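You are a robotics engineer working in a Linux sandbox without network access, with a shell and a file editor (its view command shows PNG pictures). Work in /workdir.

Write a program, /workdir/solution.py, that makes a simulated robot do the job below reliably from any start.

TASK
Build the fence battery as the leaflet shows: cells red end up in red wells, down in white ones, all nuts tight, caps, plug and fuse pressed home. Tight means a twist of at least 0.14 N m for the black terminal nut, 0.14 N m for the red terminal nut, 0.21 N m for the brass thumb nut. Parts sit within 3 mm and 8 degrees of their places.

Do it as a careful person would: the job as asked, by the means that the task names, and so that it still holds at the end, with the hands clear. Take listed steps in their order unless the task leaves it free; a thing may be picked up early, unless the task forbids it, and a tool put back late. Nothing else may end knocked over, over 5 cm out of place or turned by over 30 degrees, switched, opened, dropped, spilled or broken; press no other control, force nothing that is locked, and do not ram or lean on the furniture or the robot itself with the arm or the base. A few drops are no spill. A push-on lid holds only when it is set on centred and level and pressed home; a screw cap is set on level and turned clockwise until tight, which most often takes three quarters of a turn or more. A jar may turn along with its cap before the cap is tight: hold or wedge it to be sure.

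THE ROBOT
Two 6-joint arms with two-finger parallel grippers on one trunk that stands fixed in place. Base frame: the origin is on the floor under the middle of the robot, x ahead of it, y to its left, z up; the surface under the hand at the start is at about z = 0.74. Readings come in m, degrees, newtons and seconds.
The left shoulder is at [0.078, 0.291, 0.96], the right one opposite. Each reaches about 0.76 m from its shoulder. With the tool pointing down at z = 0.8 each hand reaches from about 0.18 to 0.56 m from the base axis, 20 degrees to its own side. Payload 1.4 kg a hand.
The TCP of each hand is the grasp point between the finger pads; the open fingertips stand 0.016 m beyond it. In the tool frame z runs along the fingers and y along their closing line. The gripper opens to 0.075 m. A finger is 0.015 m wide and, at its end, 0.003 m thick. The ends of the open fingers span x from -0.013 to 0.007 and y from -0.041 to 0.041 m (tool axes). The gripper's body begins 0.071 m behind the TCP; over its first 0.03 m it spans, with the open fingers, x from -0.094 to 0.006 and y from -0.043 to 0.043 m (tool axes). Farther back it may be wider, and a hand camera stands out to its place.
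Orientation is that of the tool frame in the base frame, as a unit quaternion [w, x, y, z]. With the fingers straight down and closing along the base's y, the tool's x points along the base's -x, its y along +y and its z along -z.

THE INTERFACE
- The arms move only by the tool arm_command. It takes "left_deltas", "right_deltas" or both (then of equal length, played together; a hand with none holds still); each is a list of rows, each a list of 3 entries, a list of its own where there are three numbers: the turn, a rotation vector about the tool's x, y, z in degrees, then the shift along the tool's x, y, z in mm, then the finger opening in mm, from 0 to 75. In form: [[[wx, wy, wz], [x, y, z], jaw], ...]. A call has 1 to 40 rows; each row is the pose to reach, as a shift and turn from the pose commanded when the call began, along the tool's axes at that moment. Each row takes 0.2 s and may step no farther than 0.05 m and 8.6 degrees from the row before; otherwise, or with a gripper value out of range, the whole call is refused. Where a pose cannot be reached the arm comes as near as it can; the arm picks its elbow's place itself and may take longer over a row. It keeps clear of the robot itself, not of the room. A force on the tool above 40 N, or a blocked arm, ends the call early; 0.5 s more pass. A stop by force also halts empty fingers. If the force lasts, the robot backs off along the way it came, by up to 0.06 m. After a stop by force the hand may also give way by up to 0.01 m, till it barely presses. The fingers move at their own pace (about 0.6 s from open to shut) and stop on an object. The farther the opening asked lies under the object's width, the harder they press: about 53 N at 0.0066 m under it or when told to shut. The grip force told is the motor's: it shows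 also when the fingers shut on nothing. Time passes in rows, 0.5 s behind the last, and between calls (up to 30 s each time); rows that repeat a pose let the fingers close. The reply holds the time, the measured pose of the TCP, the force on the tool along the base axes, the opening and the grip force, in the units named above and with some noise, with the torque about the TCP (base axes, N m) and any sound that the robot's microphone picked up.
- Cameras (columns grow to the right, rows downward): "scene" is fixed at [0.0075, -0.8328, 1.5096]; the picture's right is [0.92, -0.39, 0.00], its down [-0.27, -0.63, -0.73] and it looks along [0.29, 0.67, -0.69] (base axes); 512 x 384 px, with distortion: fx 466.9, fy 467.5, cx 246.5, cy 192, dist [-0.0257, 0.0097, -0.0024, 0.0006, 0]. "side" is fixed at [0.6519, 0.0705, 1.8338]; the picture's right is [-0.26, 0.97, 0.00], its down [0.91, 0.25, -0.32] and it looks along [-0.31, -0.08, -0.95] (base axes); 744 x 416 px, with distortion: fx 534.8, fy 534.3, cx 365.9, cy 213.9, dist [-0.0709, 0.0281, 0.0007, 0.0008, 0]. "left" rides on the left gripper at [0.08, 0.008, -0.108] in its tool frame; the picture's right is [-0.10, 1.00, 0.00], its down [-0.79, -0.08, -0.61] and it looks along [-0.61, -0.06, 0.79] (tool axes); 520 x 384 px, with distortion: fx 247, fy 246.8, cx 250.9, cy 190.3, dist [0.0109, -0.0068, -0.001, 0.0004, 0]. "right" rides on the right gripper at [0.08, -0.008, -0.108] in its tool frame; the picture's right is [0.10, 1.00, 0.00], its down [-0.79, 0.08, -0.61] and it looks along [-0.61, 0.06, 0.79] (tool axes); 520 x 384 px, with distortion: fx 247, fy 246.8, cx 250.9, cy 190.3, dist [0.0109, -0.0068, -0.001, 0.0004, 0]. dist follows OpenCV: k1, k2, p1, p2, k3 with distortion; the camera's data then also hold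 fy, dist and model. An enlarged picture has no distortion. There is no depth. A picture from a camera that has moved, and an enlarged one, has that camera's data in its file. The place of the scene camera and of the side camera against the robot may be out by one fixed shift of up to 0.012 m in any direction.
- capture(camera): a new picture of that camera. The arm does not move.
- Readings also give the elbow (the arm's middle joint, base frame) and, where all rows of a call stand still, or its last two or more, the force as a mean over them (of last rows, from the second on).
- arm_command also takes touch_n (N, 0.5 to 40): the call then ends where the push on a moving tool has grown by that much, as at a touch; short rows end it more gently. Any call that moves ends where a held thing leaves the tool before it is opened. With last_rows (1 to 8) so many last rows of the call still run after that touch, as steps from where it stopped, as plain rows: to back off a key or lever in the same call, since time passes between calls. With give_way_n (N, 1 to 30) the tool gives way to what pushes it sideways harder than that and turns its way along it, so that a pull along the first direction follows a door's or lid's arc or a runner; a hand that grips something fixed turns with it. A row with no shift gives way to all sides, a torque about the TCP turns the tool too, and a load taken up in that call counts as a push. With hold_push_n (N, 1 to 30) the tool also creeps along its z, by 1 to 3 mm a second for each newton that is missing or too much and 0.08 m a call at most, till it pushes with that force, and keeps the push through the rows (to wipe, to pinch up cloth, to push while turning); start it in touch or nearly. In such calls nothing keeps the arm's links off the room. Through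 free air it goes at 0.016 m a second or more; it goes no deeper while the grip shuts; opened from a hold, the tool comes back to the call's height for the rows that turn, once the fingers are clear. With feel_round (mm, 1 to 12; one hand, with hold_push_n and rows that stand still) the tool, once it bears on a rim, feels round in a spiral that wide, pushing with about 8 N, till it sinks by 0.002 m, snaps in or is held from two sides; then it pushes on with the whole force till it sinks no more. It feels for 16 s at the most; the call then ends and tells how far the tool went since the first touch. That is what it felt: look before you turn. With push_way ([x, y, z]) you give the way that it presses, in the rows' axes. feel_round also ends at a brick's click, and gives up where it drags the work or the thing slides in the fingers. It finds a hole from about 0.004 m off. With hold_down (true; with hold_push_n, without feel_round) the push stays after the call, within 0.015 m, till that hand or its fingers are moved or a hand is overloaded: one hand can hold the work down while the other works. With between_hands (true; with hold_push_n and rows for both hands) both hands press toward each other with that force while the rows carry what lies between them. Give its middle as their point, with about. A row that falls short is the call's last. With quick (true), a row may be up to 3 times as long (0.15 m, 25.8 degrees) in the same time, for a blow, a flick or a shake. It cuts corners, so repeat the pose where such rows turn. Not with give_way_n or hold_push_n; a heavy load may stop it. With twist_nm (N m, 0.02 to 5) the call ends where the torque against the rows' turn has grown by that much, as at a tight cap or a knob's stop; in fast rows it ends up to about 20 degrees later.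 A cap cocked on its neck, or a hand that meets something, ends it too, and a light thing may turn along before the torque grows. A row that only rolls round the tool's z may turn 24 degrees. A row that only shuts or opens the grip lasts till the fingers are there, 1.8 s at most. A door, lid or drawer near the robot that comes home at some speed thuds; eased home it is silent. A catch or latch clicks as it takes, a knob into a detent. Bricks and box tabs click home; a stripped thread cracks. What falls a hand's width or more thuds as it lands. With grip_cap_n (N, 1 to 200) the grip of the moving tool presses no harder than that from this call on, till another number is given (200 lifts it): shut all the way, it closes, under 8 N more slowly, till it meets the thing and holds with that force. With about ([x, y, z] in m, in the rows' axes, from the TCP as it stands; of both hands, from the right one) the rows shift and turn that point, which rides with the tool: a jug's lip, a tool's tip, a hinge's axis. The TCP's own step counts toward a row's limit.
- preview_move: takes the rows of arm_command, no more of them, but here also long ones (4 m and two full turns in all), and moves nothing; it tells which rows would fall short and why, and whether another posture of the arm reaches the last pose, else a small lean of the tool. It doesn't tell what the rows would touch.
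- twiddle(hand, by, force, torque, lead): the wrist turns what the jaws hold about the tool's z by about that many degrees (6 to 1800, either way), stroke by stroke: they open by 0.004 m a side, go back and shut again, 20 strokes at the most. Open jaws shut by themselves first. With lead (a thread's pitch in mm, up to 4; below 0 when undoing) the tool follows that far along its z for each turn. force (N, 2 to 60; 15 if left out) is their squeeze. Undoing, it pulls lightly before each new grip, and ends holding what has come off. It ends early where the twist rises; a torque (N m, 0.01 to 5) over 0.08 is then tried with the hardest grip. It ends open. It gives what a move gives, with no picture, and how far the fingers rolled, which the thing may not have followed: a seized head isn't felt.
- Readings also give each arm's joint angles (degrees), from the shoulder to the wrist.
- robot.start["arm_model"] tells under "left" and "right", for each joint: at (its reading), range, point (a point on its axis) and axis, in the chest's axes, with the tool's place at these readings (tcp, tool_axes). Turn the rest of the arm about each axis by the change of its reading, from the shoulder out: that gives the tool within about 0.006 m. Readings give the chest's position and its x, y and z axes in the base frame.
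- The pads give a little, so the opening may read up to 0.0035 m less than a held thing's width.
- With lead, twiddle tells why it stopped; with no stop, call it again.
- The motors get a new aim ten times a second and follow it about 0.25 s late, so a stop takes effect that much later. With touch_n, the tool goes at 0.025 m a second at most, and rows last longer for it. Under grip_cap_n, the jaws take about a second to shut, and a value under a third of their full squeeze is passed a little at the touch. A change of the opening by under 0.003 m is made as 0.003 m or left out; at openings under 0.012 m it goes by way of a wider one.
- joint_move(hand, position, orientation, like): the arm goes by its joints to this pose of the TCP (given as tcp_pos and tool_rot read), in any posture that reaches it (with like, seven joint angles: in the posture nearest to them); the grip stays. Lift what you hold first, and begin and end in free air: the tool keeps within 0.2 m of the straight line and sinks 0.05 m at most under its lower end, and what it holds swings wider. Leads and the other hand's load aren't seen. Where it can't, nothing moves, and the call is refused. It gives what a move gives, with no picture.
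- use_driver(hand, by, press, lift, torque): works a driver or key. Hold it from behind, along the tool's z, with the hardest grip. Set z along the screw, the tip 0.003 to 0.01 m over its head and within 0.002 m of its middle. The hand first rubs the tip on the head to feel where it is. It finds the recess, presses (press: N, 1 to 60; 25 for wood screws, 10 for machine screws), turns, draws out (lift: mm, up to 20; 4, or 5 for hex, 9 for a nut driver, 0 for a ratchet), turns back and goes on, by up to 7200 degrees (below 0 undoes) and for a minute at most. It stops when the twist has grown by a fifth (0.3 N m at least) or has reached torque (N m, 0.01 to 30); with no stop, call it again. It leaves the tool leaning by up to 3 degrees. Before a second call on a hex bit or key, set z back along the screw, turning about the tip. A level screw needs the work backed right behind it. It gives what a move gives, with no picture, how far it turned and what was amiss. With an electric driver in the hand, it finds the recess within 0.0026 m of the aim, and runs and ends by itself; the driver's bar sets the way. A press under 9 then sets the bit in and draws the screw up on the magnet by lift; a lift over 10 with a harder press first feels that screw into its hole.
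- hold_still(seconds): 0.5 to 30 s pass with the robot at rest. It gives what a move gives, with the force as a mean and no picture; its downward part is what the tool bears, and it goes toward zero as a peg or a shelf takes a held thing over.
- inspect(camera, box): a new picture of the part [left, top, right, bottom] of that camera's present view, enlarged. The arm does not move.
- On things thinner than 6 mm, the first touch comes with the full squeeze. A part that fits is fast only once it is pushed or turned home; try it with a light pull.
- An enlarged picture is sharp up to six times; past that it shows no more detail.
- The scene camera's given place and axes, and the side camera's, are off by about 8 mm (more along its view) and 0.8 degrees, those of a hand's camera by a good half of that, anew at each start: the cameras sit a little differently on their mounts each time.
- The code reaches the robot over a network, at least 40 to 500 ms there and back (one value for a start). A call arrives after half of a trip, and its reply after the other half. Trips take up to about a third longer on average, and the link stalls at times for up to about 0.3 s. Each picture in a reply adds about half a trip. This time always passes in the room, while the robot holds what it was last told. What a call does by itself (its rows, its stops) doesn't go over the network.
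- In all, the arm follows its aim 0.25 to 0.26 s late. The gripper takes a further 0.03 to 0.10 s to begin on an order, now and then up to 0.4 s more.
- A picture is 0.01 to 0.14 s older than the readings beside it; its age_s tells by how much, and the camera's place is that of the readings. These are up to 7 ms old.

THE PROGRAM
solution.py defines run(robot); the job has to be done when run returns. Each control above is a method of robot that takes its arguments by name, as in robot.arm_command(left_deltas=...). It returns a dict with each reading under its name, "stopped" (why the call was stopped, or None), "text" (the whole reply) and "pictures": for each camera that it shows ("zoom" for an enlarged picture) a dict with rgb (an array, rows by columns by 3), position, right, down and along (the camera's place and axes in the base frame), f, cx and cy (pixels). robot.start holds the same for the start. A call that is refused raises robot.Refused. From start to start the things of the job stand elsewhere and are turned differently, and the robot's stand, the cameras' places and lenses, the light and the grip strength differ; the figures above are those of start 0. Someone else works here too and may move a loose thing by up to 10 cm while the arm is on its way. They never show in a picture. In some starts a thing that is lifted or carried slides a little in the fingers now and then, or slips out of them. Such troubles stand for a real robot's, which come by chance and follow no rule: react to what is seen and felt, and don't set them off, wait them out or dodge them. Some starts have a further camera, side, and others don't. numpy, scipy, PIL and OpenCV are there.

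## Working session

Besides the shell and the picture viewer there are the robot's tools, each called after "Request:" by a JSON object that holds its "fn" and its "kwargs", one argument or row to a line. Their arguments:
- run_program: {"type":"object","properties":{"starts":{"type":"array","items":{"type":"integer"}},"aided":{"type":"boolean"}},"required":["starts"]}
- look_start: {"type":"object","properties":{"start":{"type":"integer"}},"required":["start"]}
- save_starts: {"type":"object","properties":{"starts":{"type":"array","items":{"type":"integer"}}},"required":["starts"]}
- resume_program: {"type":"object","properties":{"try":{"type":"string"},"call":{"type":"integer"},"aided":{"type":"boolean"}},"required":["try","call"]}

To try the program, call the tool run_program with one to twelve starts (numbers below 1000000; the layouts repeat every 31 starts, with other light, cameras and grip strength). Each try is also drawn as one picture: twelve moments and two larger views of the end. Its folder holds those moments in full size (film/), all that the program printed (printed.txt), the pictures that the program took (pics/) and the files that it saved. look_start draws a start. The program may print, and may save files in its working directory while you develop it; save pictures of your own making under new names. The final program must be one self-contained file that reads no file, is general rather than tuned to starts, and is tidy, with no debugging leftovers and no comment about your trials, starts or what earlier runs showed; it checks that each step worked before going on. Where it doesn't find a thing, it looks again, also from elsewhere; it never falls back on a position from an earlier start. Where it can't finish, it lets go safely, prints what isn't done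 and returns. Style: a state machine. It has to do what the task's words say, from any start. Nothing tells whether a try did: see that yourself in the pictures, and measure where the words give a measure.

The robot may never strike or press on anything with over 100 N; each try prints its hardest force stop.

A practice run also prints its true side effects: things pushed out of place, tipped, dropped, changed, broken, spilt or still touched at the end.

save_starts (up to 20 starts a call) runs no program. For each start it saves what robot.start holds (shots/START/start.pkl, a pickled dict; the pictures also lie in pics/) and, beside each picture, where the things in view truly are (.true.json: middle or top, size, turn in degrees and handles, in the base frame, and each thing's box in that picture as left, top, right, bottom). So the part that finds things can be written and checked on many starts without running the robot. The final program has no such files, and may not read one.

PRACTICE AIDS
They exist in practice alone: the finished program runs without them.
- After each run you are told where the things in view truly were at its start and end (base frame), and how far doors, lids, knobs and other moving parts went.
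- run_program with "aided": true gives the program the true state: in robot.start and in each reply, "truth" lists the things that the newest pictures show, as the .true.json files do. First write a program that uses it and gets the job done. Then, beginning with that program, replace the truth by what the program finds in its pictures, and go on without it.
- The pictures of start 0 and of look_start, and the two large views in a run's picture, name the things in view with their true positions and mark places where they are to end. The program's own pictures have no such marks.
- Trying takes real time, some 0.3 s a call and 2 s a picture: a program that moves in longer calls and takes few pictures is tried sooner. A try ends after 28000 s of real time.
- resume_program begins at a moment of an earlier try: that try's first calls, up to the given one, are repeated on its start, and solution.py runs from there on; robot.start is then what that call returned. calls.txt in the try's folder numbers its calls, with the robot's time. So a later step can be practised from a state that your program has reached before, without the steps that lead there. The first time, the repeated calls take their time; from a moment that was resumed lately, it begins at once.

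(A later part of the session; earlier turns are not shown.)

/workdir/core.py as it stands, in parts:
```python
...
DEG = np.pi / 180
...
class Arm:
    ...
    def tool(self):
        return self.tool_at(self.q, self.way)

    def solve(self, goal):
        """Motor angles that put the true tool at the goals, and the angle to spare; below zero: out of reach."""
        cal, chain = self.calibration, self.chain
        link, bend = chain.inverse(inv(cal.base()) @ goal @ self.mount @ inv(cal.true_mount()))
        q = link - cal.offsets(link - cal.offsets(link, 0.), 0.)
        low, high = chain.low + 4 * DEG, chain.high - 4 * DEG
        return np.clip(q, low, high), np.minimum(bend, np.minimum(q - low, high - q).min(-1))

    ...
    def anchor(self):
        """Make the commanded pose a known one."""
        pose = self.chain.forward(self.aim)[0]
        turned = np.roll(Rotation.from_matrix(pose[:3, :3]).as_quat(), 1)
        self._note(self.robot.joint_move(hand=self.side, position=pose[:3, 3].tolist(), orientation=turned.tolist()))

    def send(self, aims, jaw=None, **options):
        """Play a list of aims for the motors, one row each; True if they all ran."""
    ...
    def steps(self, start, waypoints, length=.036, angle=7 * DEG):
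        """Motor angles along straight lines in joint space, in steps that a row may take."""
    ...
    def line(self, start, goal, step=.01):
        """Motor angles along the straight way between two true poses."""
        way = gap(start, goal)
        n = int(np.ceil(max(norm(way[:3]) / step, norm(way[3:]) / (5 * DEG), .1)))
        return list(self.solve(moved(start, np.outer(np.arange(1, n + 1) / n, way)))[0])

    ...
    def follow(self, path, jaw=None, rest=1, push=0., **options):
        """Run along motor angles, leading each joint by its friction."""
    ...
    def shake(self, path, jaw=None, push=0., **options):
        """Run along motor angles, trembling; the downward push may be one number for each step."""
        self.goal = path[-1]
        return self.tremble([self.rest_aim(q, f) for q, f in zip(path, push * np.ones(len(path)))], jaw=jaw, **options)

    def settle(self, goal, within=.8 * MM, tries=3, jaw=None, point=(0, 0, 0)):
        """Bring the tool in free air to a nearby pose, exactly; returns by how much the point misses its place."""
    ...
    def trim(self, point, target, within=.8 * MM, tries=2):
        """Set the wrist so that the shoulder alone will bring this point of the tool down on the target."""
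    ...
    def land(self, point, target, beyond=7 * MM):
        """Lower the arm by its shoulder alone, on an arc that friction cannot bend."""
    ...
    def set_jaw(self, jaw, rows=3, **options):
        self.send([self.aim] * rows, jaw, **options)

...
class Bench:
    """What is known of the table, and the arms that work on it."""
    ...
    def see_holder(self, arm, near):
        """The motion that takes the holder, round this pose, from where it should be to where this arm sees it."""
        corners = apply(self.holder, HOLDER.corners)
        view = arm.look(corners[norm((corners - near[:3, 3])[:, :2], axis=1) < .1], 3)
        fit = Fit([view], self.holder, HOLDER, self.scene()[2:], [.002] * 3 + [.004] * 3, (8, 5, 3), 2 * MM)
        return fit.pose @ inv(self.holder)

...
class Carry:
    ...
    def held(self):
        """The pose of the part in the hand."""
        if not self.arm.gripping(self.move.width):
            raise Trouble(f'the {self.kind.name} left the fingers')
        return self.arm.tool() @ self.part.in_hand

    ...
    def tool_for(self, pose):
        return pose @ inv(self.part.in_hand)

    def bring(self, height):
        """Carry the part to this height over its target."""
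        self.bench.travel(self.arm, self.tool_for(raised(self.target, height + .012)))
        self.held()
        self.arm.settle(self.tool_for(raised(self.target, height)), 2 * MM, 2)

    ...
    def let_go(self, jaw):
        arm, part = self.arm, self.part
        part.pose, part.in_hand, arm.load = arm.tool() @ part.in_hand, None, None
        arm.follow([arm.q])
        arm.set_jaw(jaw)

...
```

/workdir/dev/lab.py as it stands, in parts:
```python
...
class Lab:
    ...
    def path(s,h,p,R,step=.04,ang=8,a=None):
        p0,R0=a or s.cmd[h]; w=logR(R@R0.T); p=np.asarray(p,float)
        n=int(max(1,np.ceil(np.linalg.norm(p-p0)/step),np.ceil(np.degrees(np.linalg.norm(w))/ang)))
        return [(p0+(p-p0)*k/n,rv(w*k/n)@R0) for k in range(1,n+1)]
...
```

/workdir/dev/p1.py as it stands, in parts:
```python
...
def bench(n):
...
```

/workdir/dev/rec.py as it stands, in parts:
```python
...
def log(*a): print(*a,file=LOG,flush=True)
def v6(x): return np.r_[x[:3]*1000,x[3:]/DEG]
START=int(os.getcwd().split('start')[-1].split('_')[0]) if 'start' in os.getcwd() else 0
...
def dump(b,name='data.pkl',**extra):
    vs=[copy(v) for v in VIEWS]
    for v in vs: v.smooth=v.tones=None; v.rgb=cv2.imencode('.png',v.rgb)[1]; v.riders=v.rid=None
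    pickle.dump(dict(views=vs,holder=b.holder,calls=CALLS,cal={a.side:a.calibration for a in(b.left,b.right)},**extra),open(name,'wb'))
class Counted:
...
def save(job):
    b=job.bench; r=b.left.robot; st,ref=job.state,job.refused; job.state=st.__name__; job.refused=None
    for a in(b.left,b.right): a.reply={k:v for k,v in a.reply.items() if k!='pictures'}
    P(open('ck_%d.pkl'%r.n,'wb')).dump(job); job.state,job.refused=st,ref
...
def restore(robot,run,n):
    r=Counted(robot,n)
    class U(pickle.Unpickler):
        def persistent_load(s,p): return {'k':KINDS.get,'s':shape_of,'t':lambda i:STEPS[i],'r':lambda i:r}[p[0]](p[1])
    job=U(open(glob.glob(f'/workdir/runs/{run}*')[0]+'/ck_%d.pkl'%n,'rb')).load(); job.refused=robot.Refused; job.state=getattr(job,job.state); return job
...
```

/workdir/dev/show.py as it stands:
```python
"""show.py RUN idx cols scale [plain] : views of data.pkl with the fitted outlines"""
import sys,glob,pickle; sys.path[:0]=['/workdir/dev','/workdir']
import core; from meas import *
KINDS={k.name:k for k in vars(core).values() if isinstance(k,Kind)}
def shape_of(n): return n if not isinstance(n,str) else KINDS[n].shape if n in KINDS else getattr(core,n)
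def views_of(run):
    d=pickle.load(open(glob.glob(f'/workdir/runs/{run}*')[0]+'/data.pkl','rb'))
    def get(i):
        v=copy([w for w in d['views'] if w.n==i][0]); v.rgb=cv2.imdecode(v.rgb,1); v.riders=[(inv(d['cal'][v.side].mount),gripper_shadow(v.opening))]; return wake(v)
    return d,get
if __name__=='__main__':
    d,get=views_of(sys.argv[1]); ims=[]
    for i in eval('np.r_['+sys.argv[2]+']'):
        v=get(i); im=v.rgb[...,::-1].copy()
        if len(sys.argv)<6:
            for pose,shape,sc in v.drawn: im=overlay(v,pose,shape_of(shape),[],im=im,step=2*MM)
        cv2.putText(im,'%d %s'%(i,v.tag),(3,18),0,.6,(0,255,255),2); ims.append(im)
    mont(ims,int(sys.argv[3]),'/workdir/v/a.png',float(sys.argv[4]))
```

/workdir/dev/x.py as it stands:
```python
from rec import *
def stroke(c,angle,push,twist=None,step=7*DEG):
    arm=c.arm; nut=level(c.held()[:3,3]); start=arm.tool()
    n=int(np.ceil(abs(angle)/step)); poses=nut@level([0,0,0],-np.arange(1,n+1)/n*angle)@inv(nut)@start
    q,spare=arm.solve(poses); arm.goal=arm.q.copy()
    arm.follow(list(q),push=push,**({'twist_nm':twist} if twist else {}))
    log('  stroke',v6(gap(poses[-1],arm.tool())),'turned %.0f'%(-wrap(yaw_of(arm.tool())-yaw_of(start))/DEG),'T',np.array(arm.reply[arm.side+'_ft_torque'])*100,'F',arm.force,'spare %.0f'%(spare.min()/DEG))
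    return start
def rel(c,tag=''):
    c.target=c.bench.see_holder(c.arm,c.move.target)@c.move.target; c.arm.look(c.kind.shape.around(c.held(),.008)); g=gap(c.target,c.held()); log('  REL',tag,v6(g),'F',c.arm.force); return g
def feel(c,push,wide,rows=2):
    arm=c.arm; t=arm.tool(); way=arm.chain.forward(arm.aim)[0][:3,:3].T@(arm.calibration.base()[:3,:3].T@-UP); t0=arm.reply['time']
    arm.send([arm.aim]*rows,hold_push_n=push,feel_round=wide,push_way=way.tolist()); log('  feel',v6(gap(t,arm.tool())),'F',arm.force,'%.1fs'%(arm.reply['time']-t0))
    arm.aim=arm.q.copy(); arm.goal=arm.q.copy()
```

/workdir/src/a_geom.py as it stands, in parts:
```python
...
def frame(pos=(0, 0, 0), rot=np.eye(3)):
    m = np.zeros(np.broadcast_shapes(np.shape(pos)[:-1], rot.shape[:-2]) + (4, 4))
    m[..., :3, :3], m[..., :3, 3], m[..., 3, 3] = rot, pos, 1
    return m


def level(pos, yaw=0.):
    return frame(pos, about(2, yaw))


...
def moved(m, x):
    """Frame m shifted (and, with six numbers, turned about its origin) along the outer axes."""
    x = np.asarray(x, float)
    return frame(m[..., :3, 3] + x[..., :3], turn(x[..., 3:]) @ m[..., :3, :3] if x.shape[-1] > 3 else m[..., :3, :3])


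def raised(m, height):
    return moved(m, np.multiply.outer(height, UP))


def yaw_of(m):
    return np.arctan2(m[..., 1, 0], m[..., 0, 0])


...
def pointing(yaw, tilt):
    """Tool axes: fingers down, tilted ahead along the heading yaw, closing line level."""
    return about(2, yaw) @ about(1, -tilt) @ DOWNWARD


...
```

Request:
{"fn": "resume_program", "kwargs": {
  "try": "runs/020_start3",
  "call": 120
}}

```text
start 3: the program ran to its end; ended at 348 s after 56 calls; force stops 0; side effects: pack knob red is still touched; picture: runs/021_start3/film.png
truly, at the start (base frame, m): cell holder middle [0.499, -0.034, 0.806], turned -91.0 degrees; lithium cell middle [0.646, 0.172, 0.784], turned -91.0 degrees; lithium cell middle [0.581, 0.173, 0.784], turned 89.0 degrees; lithium cell middle [0.647, 0.234, 0.784], turned -91.0 degrees; lithium cell middle [0.582, 0.235, 0.784], turned 89.0 degrees; lithium cell middle [0.649, 0.295, 0.784], turned -91.0 degrees; lithium cell middle [0.584, 0.297, 0.784], turned 89.0 degrees; lithium cell middle [0.65, 0.357, 0.784], turned -91.0 degrees; lithium cell middle [0.585, 0.359, 0.784], turned 89.0 degrees; copper link plate middle [0.543, -0.27, 0.757], turned -90.0 degrees; copper link plate middle [0.543, -0.39, 0.757], turned -90.0 degrees; clear terminal guard middle [0.638, -0.33, 0.769], turned -90.0 degrees; black terminal nut middle [0.469, 0.37, 0.759], turned -123.0 degrees; red terminal nut middle [0.499, 0.299, 0.759], turned -91.0 degrees; brass thumb nut middle [0.463, -0.234, 0.756], turned -90.0 degrees; white stud cap middle [0.464, -0.393, 0.758], turned 75.0 degrees
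truly, at the end (base frame, m): cell holder middle [0.499, -0.033, 0.806], turned -91.0 degrees; lithium cell middle [0.646, 0.172, 0.784], turned -91.0 degrees; lithium cell middle [0.581, 0.173, 0.784], turned 89.0 degrees; lithium cell middle [0.647, 0.234, 0.784], turned -91.0 degrees; lithium cell middle [0.582, 0.235, 0.784], turned 89.0 degrees; lithium cell middle [0.648, 0.296, 0.784], turned -91.0 degrees; lithium cell middle [0.583, 0.297, 0.784], turned 89.0 degrees; lithium cell middle [0.65, 0.357, 0.784], turned -91.0 degrees; lithium cell middle [0.585, 0.359, 0.784], turned 89.0 degrees; copper link plate middle [0.543, -0.27, 0.757], turned -90.0 degrees; copper link plate middle [0.543, -0.39, 0.757], turned -90.0 degrees; clear terminal guard middle [0.638, -0.33, 0.769], turned -90.0 degrees; black terminal nut middle [0.469, 0.37, 0.759], turned -123.0 degrees; red terminal nut middle [0.434, -0.134, 0.823], turned -83.0 degrees; brass thumb nut middle [0.463, -0.234, 0.756], turned -90.0 degrees; white stud cap middle [0.464, -0.393, 0.758], turned 75.0 degrees
```

```bash
cd /workdir && cat runs/021_start3/log.txt
```

```text
[0. 0. 0. 0. 0. 0.]
  holder 0 0.67 n771 [0.6 1.1 1.8 0.  0.1 0.3]
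  REL  [-1.9  0.9 15.   0.5  0.3 -0.2] F [ 2.  -4.2 -0.2]
  holder 2 0.68 n957 [ 0.5  0.8  1.2  0.1 -0.1  0.3]
  REL hover [ 0.5 -1.  25.  -0.3  0.   0. ] F [-1.2  2.2 -0.9]
  holder 4 0.67 n1025 [ 0.5  0.9  1.   0.1 -0.   0.3]
  REL trim [ 2.1 -3.4 28.7 -0.8 -0.3  0. ] F [-1.4  3.8 -0.3]
  holder 6 0.66 n732 [0.  1.  1.2 0.1 0.1 0.3]
  REL land [ 0.2 -0.  12.3  0.5  0.3  0.1] F [-1.2  2.3  1. ]
    ! 136 271.5 None ['the left tool went since the first touch: [-0.0006, 0.0013, -0.0016]']
  feel [ -0.    3.1 -10.8  -4.4  -4.4  -3.6] F [-3.6 -0.6  8.4] 19.4s
  holder 8 0.60 n424 [-1.2  2.3 -0.9 -0.   0.4  0.2]
  REL feel [ 3.2 -0.4  4.2 -3.8 -4.4 -3.5] F [-3.6 -0.6  8.4]
  still [ 0.1 -0.1 -0.  -0.2  0.   0.2] [-1.5 -4.3  6.5]
  J2 [-0.1  2.9 -0.2  0.1 -0.   0.2]
  dither [-0.2  2.7 -0.2  0.8 -0.5  0.6] [-0.1 -0.1 -0.3 -0.  -0.  -0. ]
  holder 10 0.68 n912 [-1.2  0.8  1.3  0.1 -0.   0. ]
  REL hover [ 3.4  0.2 19.4 -0.6  0.7  0.2] F [ 0.5  1.5 -1.1]
  holder 12 0.67 n930 [-1.2  0.5  1.1  0.1 -0.1  0. ]
  REL trim [ 4.3 -1.3 19.9 -0.9  0.6  0.2] F [-1.3  2.8  0. ]
  holder 14 0.65 n745 [-1.2  1.1  1.4  0.   0.1  0. ]
  REL land [ 3.1  0.7 11.1 -0.1  1.   0.2] F [-1.1  3.2  0.2]
    ! 153 299.1 stopped in row 2 (left hand): it sank and bears again, or is held from two sides; the commanded pose is now the measured one ['the left tool went since the first touch: [-0.0012, -0.0001, -0.0059]', 'stopped in row 2 (left hand): it sank and bears again, or is held from two sides; the commanded pose is now the measured one']
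  feel [-0.9 -0.3 -6.5  0.9 -1.  -0.3] F [-2.7  1.   6.2] 5.7s
  holder 16 0.66 n556 [-1.   0.8  2.1  0.   0.1  0. ]
  REL feel [ 2.4  0.9  4.1  0.8 -0.1 -0. ] F [-2.7  1.   6.2]
  still [-0.1 -0.1  0.1 -0.1 -0.   0.1] [ 0.2 -0.7  1.1]
  J2 [ 0.   2.9 -0.1  0.1  0.1  0.1]
  dither [-0.1  1.3  1.3 -0.7 -0.1 -0.1] [-0.  -0.2 -0.1 -0.2  0.3 -0. ]
  holder 18 0.67 n939 [-2.3 -0.5  1.   0.1 -0.1 -0.1]
  REL hover [ 1.6 -0.9 22.2  0.2  0.1  0.3] F [-1.6  4.5 -0.5]
  holder 20 0.66 n937 [-2.  -0.4  0.9  0.  -0.1 -0.1]
  REL trim [ 0.9 -3.9 22.2 -0.5  0.4 -0.1] F [-0.9  0.1  0.1]
  holder 22 0.66 n757 [-2.5 -0.1  1.2  0.   0.1 -0.1]
  REL land [-0.5 -2.4 11.1  0.4  0.8 -0.1] F [-2.5  7.3  1.4]
    ! 170 339.7 None ['the left tool went since the first touch: [-0.0005, 0.0009, 0.0001]']
  feel [ 0.7 -2.2 -2.4 -5.7 -8.6  2.2] F [-1.1  0.3  8.3] 19.8s
  holder 24 0.60 n549 [-4.4 -1.8 -1.6 -0.   0.6 -0.5]
  REL feel [ 5.3 -4.7 12.9 -5.3 -8.3  2.5] F [-1.1  0.3  8.3]
  still [-0.4  0.4 -0.2  0.1  0.1 -0. ] [ 1.1 -3.5  8.6]
  J2 [-0.3  2.5 -0.1  1.4 -1.8  0. ]
  dither [-0.5  1.8  0.7  1.8 -2.9 -0.1] [ 0.   0.   0.4 -0.5  0.1 -0. ]
```

```bash
cd /workdir && cat >> dev/x.py <<'EOF'
def seek(c,mouth,radius,push,n=24,turns=2,size=2.9):
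    arm=c.arm; k=np.arange(n)/(n-1); a=2*np.pi*turns*k; r=radius*np.sqrt(k)
    q=arm.solve(c.tool_for(moved(mouth,np.c_[r*np.cos(a),r*np.sin(a),0*a-3*MM])))[0]
    arm.shake(list(q),push=push,size=size)
EOF
cat > solution.py <<'EOF'
import sys; sys.path[:0]=['/workdir/dev']
from x import *
def run(robot):
    job=restore(robot,'020_start3',120); c=job.carry; arm=c.arm; step=job.todo[0]
    try:
        c.part.in_hand=inv(c.move.grip)@moved(np.eye(4),inv(c.target)[:3,:3]@np.array([-2.4,-.9,3])*MM)
        c.bring(step.mouth+12*MM); rel(c)
        for off,rad,push in(((0,0),0,2),((1.5,0),0,2),((0,1.5),0,2),((2.5,0),4,1.5),((0,2.5),4,1.5),((-2.5,0),4,1.5),((0,-2.5),4,1.5),((2.5,0),4,3),((0,2.5),4,3),((-2.5,0),4,3),((0,-2.5),4,3),((0,0),2,2)):
            mouth, foot = moved(c.target, [off[0]*MM,off[1]*MM,step.mouth]), c.part.in_hand[:3, 3]
            arm.shake(arm.line(arm.tool(),c.tool_for(raised(mouth,10*MM)),.006))
            arm.settle(c.tool_for(raised(mouth, 7 * MM)), 3 * MM, 2, point=foot); c.target=c.bench.see_holder(c.arm,c.move.target)@c.move.target; mouth=moved(c.target, [off[0]*MM,off[1]*MM,step.mouth])
            arm.trim(foot, mouth[:3, 3]); arm.land(foot, mouth[:3, 3]); f=v6(gap(c.target,c.held()))
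            seek(c,mouth,rad*MM,push,24 if rad else 4); log('TRY',off,rad,push,'land',f[:3],'->',v6(gap(c.target,c.held())),arm.force)
        rel(c); job.state=job.seat; save(job); log(arm.robot.n)
    finally: dump(job.bench)
EOF
```

```text
(no output)
```

Request:
{"fn": "resume_program", "kwargs": {
  "try": "runs/020_start3",
  "call": 120
}}

```text
start 3: the program ran to its end; ended at 480 s after 89 calls; force stops 0; side effects: pack knob red is still touched; picture: runs/022_start3/film.png
truly, at the start (base frame, m): cell holder middle [0.499, -0.034, 0.806], turned -91.0 degrees; lithium cell middle [0.646, 0.172, 0.784], turned -91.0 degrees; lithium cell middle [0.581, 0.173, 0.784], turned 89.0 degrees; lithium cell middle [0.647, 0.234, 0.784], turned -91.0 degrees; lithium cell middle [0.582, 0.235, 0.784], turned 89.0 degrees; lithium cell middle [0.649, 0.295, 0.784], turned -91.0 degrees; lithium cell middle [0.584, 0.297, 0.784], turned 89.0 degrees; lithium cell middle [0.65, 0.357, 0.784], turned -91.0 degrees; lithium cell middle [0.585, 0.359, 0.784], turned 89.0 degrees; copper link plate middle [0.543, -0.27, 0.757], turned -90.0 degrees; copper link plate middle [0.543, -0.39, 0.757], turned -90.0 degrees; clear terminal guard middle [0.638, -0.33, 0.769], turned -90.0 degrees; black terminal nut middle [0.469, 0.37, 0.759], turned -123.0 degrees; red terminal nut middle [0.499, 0.299, 0.759], turned -91.0 degrees; brass thumb nut middle [0.463, -0.234, 0.756], turned -90.0 degrees; white stud cap middle [0.464, -0.393, 0.758], turned 75.0 degrees
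truly, at the end (base frame, m): cell holder middle [0.498, -0.034, 0.806], turned -92.0 degrees; lithium cell middle [0.646, 0.172, 0.784], turned -91.0 degrees; lithium cell middle [0.581, 0.173, 0.784], turned 89.0 degrees; lithium cell middle [0.647, 0.234, 0.784], turned -91.0 degrees; lithium cell middle [0.582, 0.235, 0.784], turned 89.0 degrees; lithium cell middle [0.648, 0.296, 0.784], turned -91.0 degrees; lithium cell middle [0.583, 0.297, 0.784], turned 89.0 degrees; lithium cell middle [0.65, 0.357, 0.784], turned -91.0 degrees; lithium cell middle [0.585, 0.359, 0.784], turned 89.0 degrees; copper link plate middle [0.543, -0.27, 0.757], turned -90.0 degrees; copper link plate middle [0.543, -0.39, 0.757], turned -90.0 degrees; clear terminal guard middle [0.638, -0.33, 0.769], turned -90.0 degrees; black terminal nut middle [0.469, 0.37, 0.759], turned -123.0 degrees; red terminal nut middle [0.433, -0.13, 0.813], turned -87.0 degrees; brass thumb nut middle [0.463, -0.234, 0.756], turned -90.0 degrees; white stud cap middle [0.464, -0.393, 0.758], turned 75.0 degrees
```

```bash
cd /workdir && cat runs/022_start3/log.txt
```

```text
  holder 0 0.67 n926 [ 0.5  0.9  1.4  0.1 -0.   0.3]
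  REL  [-0.  -2.  23.7  0.1  0.2 -0.4] F [ 1.5 -3.  -0.1]
  holder 2 0.67 n935 [ 0.4  0.7  1.1  0.1 -0.   0.3]
TRY (0, 0) 0 2 land [-0.6  0.5 11.3] -> [-0.8 -0.1  8.4  0.2  0.3 -0.3] [ 1.8 -2.   0.7]
  holder 3 0.66 n836 [0.6 0.7 1.7 0.1 0.  0.3]
TRY (1.5, 0) 0 2 land [ 1.   0.2 14.5] -> [-1.3  0.3  7.8  0.2  0.5 -0.3] [ 1.9 -1.2  0.7]
  holder 4 0.66 n852 [ 0.4  1.2  1.9  0.1 -0.   0.2]
TRY (0, 1.5) 0 2 land [-0.5  1.4 15.5] -> [-1.9 -0.7  7.7 -0.2  0.4 -0.5] [ 0.8 -0.4 -0.3]
  holder 5 0.67 n839 [0.2 1.3 1.7 0.  0.  0.2]
TRY (2.5, 0) 4 1.5 land [ 2.6  0.  15.3] -> [ 4.9 -0.7 14.9  0.1  0.1 -0.3] [ 1.7 -4.6  3.8]
  holder 6 0.65 n823 [-1.  -0.2  1.4  0.  -0.1 -0. ]
TRY (0, 2.5) 4 1.5 land [ 0.6  0.6 15.2] -> [-0.5  1.9  8.4  0.   1.1 -0.3] [-2.1  1.7 -1. ]
  holder 7 0.65 n826 [-2.2 -0.3  2.   0.1 -0.  -0.2]
TRY (-2.5, 0) 4 1.5 land [-3.8 -0.2 14.2] -> [ 0.2  1.2  8.3 -0.   0.4  0.6] [ 0.7 -2.2 -1.2]
  holder 8 0.67 n929 [-1.2  1.1  1.5  0.1 -0.  -0.1]
TRY (0, -2.5) 4 1.5 land [-0.9 -3.2 15.4] -> [-1.   0.2  8.3  0.5  0.6  0.3] [-2.   1.9  0.5]
  holder 9 0.66 n827 [-0.8  1.7  2.1  0.   0.  -0.1]
TRY (2.5, 0) 4 3 land [ 2.1 -0.7 16.1] -> [ 2.8 -1.2 14.   0.4  0.3 -0.3] [ 0.5 -1.7  4.4]
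  holder 10 0.64 n815 [-0.8  1.5  1.7  0.1 -0.1 -0.2]
TRY (0, 2.5) 4 3 land [-0.   1.4 16.3] -> [ 0.5  2.  14.5  0.2 -0.  -0.3] [ 1.3 -3.6  3. ]
  holder 11 0.65 n806 [-2.7 -0.3  1.9  0.  -0.  -0.3]
TRY (-2.5, 0) 4 3 land [-2.9  0.4 14.4] -> [-0.9  0.3  8.   0.1  0.6  0.3] [ 1.7 -4.2  1.9]
  holder 12 0.64 n846 [-2.1  0.5  1.8  0.  -0.1 -0.3]
TRY (0, -2.5) 4 3 land [ 0.  -3.4 20.6] -> [-0.8  0.4  7.7  0.4  0.7  0.5] [-1.5  2.6  1.1]
  holder 13 0.65 n910 [-2.3  0.2  1.9  0.1 -0.1 -0.3]
TRY (0, 0) 2 2 land [-0.6 -0.  13.6] -> [-1.8  0.1  8.   0.3  0.5 -0.3] [ 0.4  2.1 -0.5]
  holder 14 0.63 n629 [-3.5  0.2  1.3  0.   0.1 -0.5]
  REL  [-0.6  0.   8.7  0.3  0.4 -0.1] F [ 0.4  2.1 -0.5]
209
```

```bash
cd /workdir
cat >> dev/x.py <<'EOF'
def back(c,angle,jaw,step=8*DEG):
    arm=c.arm; nut=c.held(); ih=c.part.in_hand; nut=level([*c.target[:2,3],nut[2,3]],yaw_of(nut)); c.let_go(jaw); arm.load=None
    n=int(np.ceil(angle/step)); poses=nut@level([0,0,0],np.arange(1,n+1)/n*angle)@inv(ih)
    arm.follow(list(arm.solve(poses)[0])); log('  back',v6(gap(poses[-1],arm.tool())),arm.force)
    arm.settle(poses[-1],2*MM,2); t=arm.tool(); c.part.pose=None; c.part.in_hand=ih; arm.load=c.part
    log('  settled',v6(gap(poses[-1],t)))
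EOF
cat > solution.py <<'EOF'
import sys; sys.path[:0]=['/workdir/dev']
from x import *
def run(robot):
    job=restore(robot,'022_start3',209); c=job.carry; arm=c.arm; step=job.todo[0]; b=job.bench
    try:
        d=b.see_holder(arm,c.move.target); b.holder=d@b.holder; c.move.target=d@c.move.target
        for k in range(14):
            arm.set_jaw(0,grip_cap_n=20); log('shut',arm.opening,arm.reply['left_gripper_force'],arm.robot.n,arm.reply['time'])
            s=stroke(c,110*DEG,2,.12); stop=arm.reply['stopped']; rel(c,str(k))
            if stop: break
            back(c,110*DEG,27+16)
        save(job); log(arm.robot.n)
    finally: dump(job.bench)
EOF
```

```text
(no output)
```

Request:
{"fn": "resume_program", "kwargs": {
  "try": "runs/022_start3",
  "call": 209
}}

```text
start 3: the program crashed; ended at 525 s after 19 calls; force stops 0; side effects: pack knob red is still touched; picture: runs/023_start3/film.png
truly, at the start (base frame, m): cell holder middle [0.499, -0.034, 0.806], turned -91.0 degrees; lithium cell middle [0.646, 0.172, 0.784], turned -91.0 degrees; lithium cell middle [0.581, 0.173, 0.784], turned 89.0 degrees; lithium cell middle [0.647, 0.234, 0.784], turned -91.0 degrees; lithium cell middle [0.582, 0.235, 0.784], turned 89.0 degrees; lithium cell middle [0.649, 0.295, 0.784], turned -91.0 degrees; lithium cell middle [0.584, 0.297, 0.784], turned 89.0 degrees; lithium cell middle [0.65, 0.357, 0.784], turned -91.0 degrees; lithium cell middle [0.585, 0.359, 0.784], turned 89.0 degrees; copper link plate middle [0.543, -0.27, 0.757], turned -90.0 degrees; copper link plate middle [0.543, -0.39, 0.757], turned -90.0 degrees; clear terminal guard middle [0.638, -0.33, 0.769], turned -90.0 degrees; black terminal nut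 middle [0.469, 0.37, 0.759], turned -123.0 degrees; red terminal nut middle [0.499, 0.299, 0.759], turned -91.0 degrees; brass thumb nut middle [0.463, -0.234, 0.756], turned -90.0 degrees; white stud cap middle [0.464, -0.393, 0.758], turned 75.0 degrees
truly, at the end (base frame, m): cell holder middle [0.498, -0.033, 0.806], turned -92.0 degrees; lithium cell middle [0.646, 0.172, 0.784], turned -91.0 degrees; lithium cell middle [0.581, 0.173, 0.784], turned 89.0 degrees; lithium cell middle [0.647, 0.234, 0.784], turned -91.0 degrees; lithium cell middle [0.582, 0.235, 0.784], turned 89.0 degrees; lithium cell middle [0.648, 0.296, 0.784], turned -91.0 degrees; lithium cell middle [0.583, 0.297, 0.784], turned 89.0 degrees; lithium cell middle [0.65, 0.357, 0.784], turned -91.0 degrees; lithium cell middle [0.585, 0.359, 0.784], turned 89.0 degrees; copper link plate middle [0.543, -0.27, 0.757], turned -90.0 degrees; copper link plate middle [0.543, -0.39, 0.757], turned -90.0 degrees; clear terminal guard middle [0.638, -0.33, 0.769], turned -90.0 degrees; black terminal nut middle [0.469, 0.37, 0.759], turned -123.0 degrees; red terminal nut middle [0.433, -0.129, 0.812], turned 56.0 degrees; brass thumb nut middle [0.463, -0.234, 0.756], turned -90.0 degrees; white stud cap middle [0.464, -0.393, 0.758], turned 75.0 degrees
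Traceback (most recent call last):
  File "solution.py", line 9, in run
    s=stroke(c,110*DEG,2,.12); stop=arm.reply['stopped']; rel(c,str(k))
  File "/workdir/dev/x.py", line 3, in stroke
    arm=c.arm; nut=level(c.held()[:3,3]); start=arm.tool()
                         ~~~~~~^^
  File "/workdir/core.py", line 1469, in held
    raise Trouble(f'the {self.kind.name} left the fingers')
core.Trouble: the red terminal nut left the fingers
```

```bash
cd /workdir && cat runs/023_start3/log.txt
```

```text
  holder 0 0.64 n686 [-2.6  1.   0.8  0.   0.  -0.4]
shut 26.1 19.8 211 482.0
  stroke [ 0.4  2.  -3.6  1.3 -0.7  1.3] turned 109 T [ 7. 16.  7.] F [-2.2  1.7 -1.3] spare 32
  holder 1 0.55 n497 [-0.1 -0.2  0.4 -0.4 -0.2 -0.2]
  REL 0 [  -0.8    1.9    8.6    2.7    0.5 -108.6] F [-2.2  1.7 -1.3]
  back [ 4.2 -3.8 14.2 -1.4 -0.7  0.1] [-2.5  6.2 -0.7]
  settled [ 0.6  0.6  1.7 -0.  -0.4  0.1]
shut 25.9 16.8 219 501.7
  stroke [-3.  -0.9 -0.3  0.8 -0.1  0.5] turned 109 T [0. 9. 6.] F [-3.4  1.6 -0.2] spare 32
  holder 3 0.55 n452 [-0.3  0.2 -0.  -0.4 -0.2 -0.2]
  REL 1 [  -1.5   -1.3   15.4    0.7    0.2 -108. ] F [-3.4  1.6 -0.2]
  back [ 5.  -3.8 14.1 -1.6 -0.5 -0.1] [-2.6  5.9  0. ]
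  settled [ 0.9 -3.1  6.  -0.5 -0.3  0. ]
shut 23.5 18.0 228 524.7
```

```bash
cd /workdir && cat > /tmp/a.py <<'EOF'
import sys; sys.path[:0]=['/workdir/dev']
from show import *
np.set_printoptions(precision=2,suppress=True,linewidth=200)
for run,sl in(('023_start3',slice(0,30)),('022_start3',slice(0,32))):
    d,get=views_of(run)
    for c in d['calls'][sl]: print('%.1f'%c['t'],c['n'],'q-aim',(c['q']-c['aim'])/DEG,'q-goal',(c['q']-c['goal'])/DEG,'sag',c['sag'][1:4]/DEG,'q',(c['q']/DEG).round()[1:3])
    print()
EOF
python3 /tmp/a.py
```

```text
482.0 3 q-aim [ 0.18 -0.2   0.04 -0.26  0.47  0.06] q-goal [ 0.24 -0.18 -0.06  0.82 -0.28  0.1 ] sag [-0.77 -0.56  0.23] q [60. 52.]
487.9 17 q-aim [ 0.29 -1.22  1.84 -2.81  1.73  1.36] q-goal [ 0.24 -0.27  1.06 -0.85  1.93  0.94] sag [-0.77 -0.56  0.23] q [54. 66.]
490.2 2 q-aim [ 0.07  0.89 -0.44  0.63 -0.59 -0.7 ] q-goal [ 0.16  0.05 -0.28  0.3   0.22 -0.1 ] sag [-0.77 -0.56  0.23] q [54. 66.]
491.9 3 q-aim [ 0.08  0.89 -0.47  0.7  -0.49 -0.51] q-goal [ 0.16  0.06 -0.31  0.37  0.32  0.09] sag [-0.77 -0.56  0.23] q [54. 66.]
496.2 17 q-aim [-0.32 -0.85 -0.12 -0.18 -0.85 -0.67] q-goal [-0.14 -0.7  -1.41  0.61 -0.04 -0.07] sag [-0.77 -0.56  0.23] q [60. 51.]
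499.0 10 q-aim [-0.07  0.45  0.93 -0.44  0.18 -0.02] q-goal [-0.   -0.32  0.37 -0.21  0.35  0.03] sag [-0.77 -0.56  0.23] q [60. 52.]
501.7 3 q-aim [-0.06  0.49 -0.25  0.66  0.27 -0.02] q-goal [ 0.01 -0.28 -0.82  0.89  0.44  0.03] sag [-0.57 -0.79  0.36] q [60. 51.]
508.0 17 q-aim [ 0.49 -1.38  1.36 -2.09  1.    1.09] q-goal [ 0.44 -0.22  0.34  0.03  1.    0.64] sag [-0.57 -0.79  0.36] q [54. 66.]
510.2 2 q-aim [-0.05  0.58 -0.29 -0.62 -0.59 -0.68] q-goal [ 0.13  0.1  -0.36  0.3   0.   -0.1 ] sag [-0.57 -0.79  0.36] q [54. 66.]
511.9 3 q-aim [-0.06  0.61 -0.31 -0.62 -0.59 -0.38] q-goal [ 0.12  0.13 -0.39  0.3  -0.    0.2 ] sag [-0.57 -0.79  0.36] q [54. 65.]
516.2 17 q-aim [-0.51 -1.19  0.37 -0.77 -1.07 -0.98] q-goal [-0.32 -0.84 -1.15  0.15 -0.48 -0.4 ] sag [-0.57 -0.79  0.36] q [60. 49.]
519.1 10 q-aim [-0.01  0.3   0.02  0.28  0.18  0.17] q-goal [ 0.06 -0.27 -0.77  0.64  0.13  0.2 ] sag [-0.57 -0.79  0.36] q [60. 50.]
521.9 10 q-aim [ 0.03  0.55 -1.25  0.98  0.15  0.2 ] q-goal [ 0.07  0.15 -1.57  0.94  0.02  0.1 ] sag [-0.4  -0.31 -0.04] q [61. 49.]
524.7 3 q-aim [ 0.02  0.58 -1.4   1.72  0.36  0.09] q-goal [ 0.06  0.18 -1.71  1.68  0.23 -0.  ] sag [-0.46  0.29 -0.4 ] q [61. 49.]

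231.7 26 q-aim [ 0.15  1.5  -0.35  0.54 -1.07 -0.61] q-goal [ 0.17  1.52  0.16 -0.06 -0.46 -0.11] sag [-0.03 -0.2  -0.04] q [61. 48.]
234.7 11 q-aim [ 0.08  0.63 -0.79  0.52 -0.05 -0.1 ] q-goal [-0.01  0.6  -1.    0.48 -0.08 -0.14] sag [-0.03 -0.2  -0.04] q [60. 49.]
238.8 9 q-aim [ 0.12  0.77 -0.58  0.54 -0.03 -0.08] q-goal [ 0.03  0.37 -0.16  0.21 -0.01 -0.03] sag [-0.41  0.42 -0.34] q [60. 50.]
241.7 10 q-aim [ 0.05 -0.09  1.22 -0.58 -0.05 -0.09] q-goal [-0.04 -0.5   1.64 -0.91 -0.03 -0.04] sag [-0.41  0.42 -0.34] q [60. 52.]
244.5 10 q-aim [ 0.03  0.02 -0.18  0.5  -0.08 -0.01] q-goal [-0.03 -0.08 -0.79  0.74 -0.04  0.07] sag [-0.09 -0.61  0.23] q [60. 50.]
248.0 10 q-aim [ 0.03 -0.02 -0.8   0.58  0.01 -0.01] q-goal [-0.03 -0.11 -1.41  0.33 -0.04  0.07] sag [-0.07 -0.3  -0.05] q [60. 49.]
250.9 10 q-aim [ 0.11  0.01 -0.79  0.6   0.06  0.09] q-goal [ 0.04 -0.08 -1.39  0.74 -0.04  0.17] sag [-0.07 -0.3  -0.05] q [60. 49.]
252.9 6 q-aim [ 0.08 -1.76 -0.09 -0.   -0.03  0.09] q-goal [ 0.02  1.51 -0.69  0.14 -0.13  0.17] sag [-0.07 -0.3  -0.05] q [62. 50.]
256.2 12 q-aim [ 0.06 -0.59  0.06 -1.09  0.63 -0.38] q-goal [ 0.01  0.14  0.22 -0.3  -0.25 -0.35] sag [-0.07 -0.3  -0.05] q [61. 52.]
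259.2 11 q-aim [ 0.12  1.54 -0.06 -0.04 -0.16  0.41] q-goal [ 0.07  1.47 -0.36 -0.09 -0.1   0.46] sag [-0.07 -0.3  -0.05] q [62. 49.]
262.1 10 q-aim [ 0.14  0.55 -0.1   0.16 -0.15  0.1 ] q-goal [ 0.09  0.49 -0.4   0.11 -0.1   0.15] sag [-0.07 -0.3  -0.05] q [61. 49.]
265.6 10 q-aim [ 0.09  0.58 -0.51  0.56 -0.24  0.1 ] q-goal [ 0.03  0.51 -0.82  0.29  0.31  0.15] sag [-0.37 -0.05 -0.12] q [61. 49.]
267.6 6 q-aim [ 0.13 -1.81  0.2   0.07 -0.35  0.1 ] q-goal [ 0.08  0.82 -0.1  -0.2   0.2   0.15] sag [-0.37 -0.05 -0.12] q [61. 50.]
270.9 12 q-aim [ 0.23 -0.54  0.34 -1.04  0.45 -0.01] q-goal [ 0.13 -0.11  0.75 -0.31 -0.36 -0.07] sag [-0.37 -0.05 -0.12] q [61. 52.]
273.9 11 q-aim [ 0.23  1.55 -0.18 -0.33 -0.46  0.23] q-goal [ 0.12  1.18 -0.23 -0.45 -0.34  0.18] sag [-0.37 -0.05 -0.12] q [61. 50.]
276.7 10 q-aim [ 0.12  0.56 -0.02  0.2  -0.07  0.12] q-goal [ 0.01  0.19 -0.07  0.08  0.05  0.08] sag [-0.37 -0.05 -0.12] q [60. 51.]
280.2 10 q-aim [ 0.12  0.62 -0.13  0.32 -0.03  0.12] q-goal [ 0.01  0.25 -0.18 -0.1   0.15  0.08] sag [-0.49 -0.   -0.17] q [60. 51.]
282.3 6 q-aim [ 0.16 -1.6   0.16  0.21 -0.14  0.22] q-goal [ 0.05  0.62  0.11 -0.2   0.05  0.18] sag [-0.49 -0.   -0.17] q [60. 51.]
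285.6 12 q-aim [ 0.24 -0.16 -0.13 -1.3   0.29 -0.13] q-goal [ 0.13  0.15  0.33 -0.62 -0.55 -0.25] sag [-0.49 -0.   -0.17] q [60. 53.]
288.6 11 q-aim [ 0.21  1.51 -0.83  0.6  -0.28  0.37] q-goal [ 0.09  1.03 -0.84  0.43 -0.19  0.27] sag [-0.49 -0.   -0.17] q [61. 49.]
291.5 10 q-aim [ 0.14  0.6   0.53 -0.22 -0.19  0.06] q-goal [ 0.02  0.11  0.53 -0.39 -0.1  -0.04] sag [-0.49 -0.   -0.17] q [60. 50.]
295.0 10 q-aim [ 0.23  0.55  0.1   0.04 -0.21  0.06] q-goal [ 0.11  0.06  0.09 -0.6   0.01 -0.03] sag [-0.56 -0.33  0.08] q [60. 50.]
297.8 10 q-aim [ 0.13  0.53  0.02  0.4  -0.15  0.05] q-goal [ 0.02  0.05  0.02 -0.17  0.31 -0.04] sag [-0.56 -0.33  0.08] q [60. 50.]
299.9 6 q-aim [ 0.18 -1.41  0.19  0.04 -0.25  0.06] q-goal [ 0.06  0.69  0.19 -0.53  0.21 -0.03] sag [-0.56 -0.33  0.08] q [61. 50.]
307.1 32 q-aim [ 0.28 -0.35 -0.34 -0.06  0.5  -0.04] q-goal [ 0.16 -0.31 -0.32  0.67 -0.04 -0.12] sag [-0.56 -0.33  0.08] q [61. 50.]
309.9 10 q-aim [ 0.01  0.8   1.45 -0.76 -0.24 -0.18] q-goal [-0.12  0.25  1.11 -0.68 -0.09 -0.26] sag [-0.56 -0.33  0.08] q [59. 53.]
312.8 10 q-aim [ 0.04  0.52  0.57 -0.14 -0.13 -0.  ] q-goal [-0.09 -0.03  0.24 -0.06  0.02 -0.08] sag [-0.56 -0.33  0.08] q [59. 53.]
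316.2 10 q-aim [-0.08  0.47  0.27  0.24  0.2  -0.  ] q-goal [-0.21 -0.09 -0.06 -0.28 -0.59 -0.07] sag [-0.54 -0.48  0.11] q [59. 52.]
319.1 10 q-aim [-0.05  0.43  0.18 -0.19  0.1  -0.01] q-goal [-0.18 -0.13 -0.15 -0.75 -1.19 -0.08] sag [-0.54 -0.48  0.11] q [59. 52.]
321.1 6 q-aim [ 0.   -1.27  0.16 -0.16  0.09  0.01] q-goal [-0.13  0.76 -0.18 -0.72 -1.2  -0.07] sag [-0.54 -0.48  0.11] q [60. 52.]
328.3 32 q-aim [ 0.2   0.1  -0.07  0.02 -0.4   0.28] q-goal [ 0.12  0.16 -0.2   0.79 -0.95  0.24] sag [-0.54 -0.48  0.11] q [60. 52.]
331.4 11 q-aim [-0.27  1.61 -0.31 -0.12 -0.85 -0.11] q-goal [-0.34  1.07 -0.79 -0.   -0.71 -0.14] sag [-0.54 -0.48  0.11] q [60. 50.]
```

```bash
cd /workdir && cat > solution.py <<'EOF'
import sys; sys.path[:0]=['/workdir/dev']
from x import *
def run(robot):
    b=Bench(Counted(robot)); arm=b.left; arm.anchor(); rng=np.random.default_rng(START); out=[]
    base=np.array([.3,1.2,-1.2,.8,.5,.65])*2.9
    V={'A':(base,np.r_[1,np.linspace(1,.35,7)[1:]],1),
       'B':(base*[1,1,1.4,1.1,1,1],np.r_[1,np.linspace(1,.3,8)[1:]],1),
       'C':(base*[1,1.25,1.6,1.3,1,1],np.r_[np.linspace(1,.3,10)],1),
       'D':(base*[.7,.6,.7,.6,.6,.6],np.r_[np.linspace(1,.35,5)],2),
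       'E':(base*[1,1,-1,1,1,1],np.r_[1,np.linspace(1,.35,7)[1:]],1)}
    for r,tilt in((.3,10),(.45,15),(.58,38)):
        goal=frame([.06+r*.95,.3-r*.3,.95],pointing(-17*DEG,tilt*DEG)); q=arm.solve(goal)[0]; arm.follow([q])
        for k in range(7):
            for name,(amp,sizes,rep) in V.items():
                d=rng.choice([-1,1],6)*3*DEG*[.4,1,1,.7,.7,.7]
                s=np.repeat(sizes*(-1)**np.arange(len(sizes)),rep); aims=[q+d,q+d,q]+list(q+np.outer(np.r_[s,0,0],amp*DEG))
                arm.send(arm.steps(arm.aim,aims,.14,24*DEG),quick=True); out.append((r,name,(arm.q-q)/DEG,v6(gap(goal,arm.tool()))[:3],np.sign(d)))
    np.set_printoptions(precision=2)
    for r in(.3,.45,.58):
        for name in V:
            x=np.array([np.r_[o[2],o[3]] for o in out if o[:2]==(r,name)]); log(r,name,'mean',x.mean(0)[:6],'sd',x.std(0,ddof=1))
EOF
```

```text
(no output)
```

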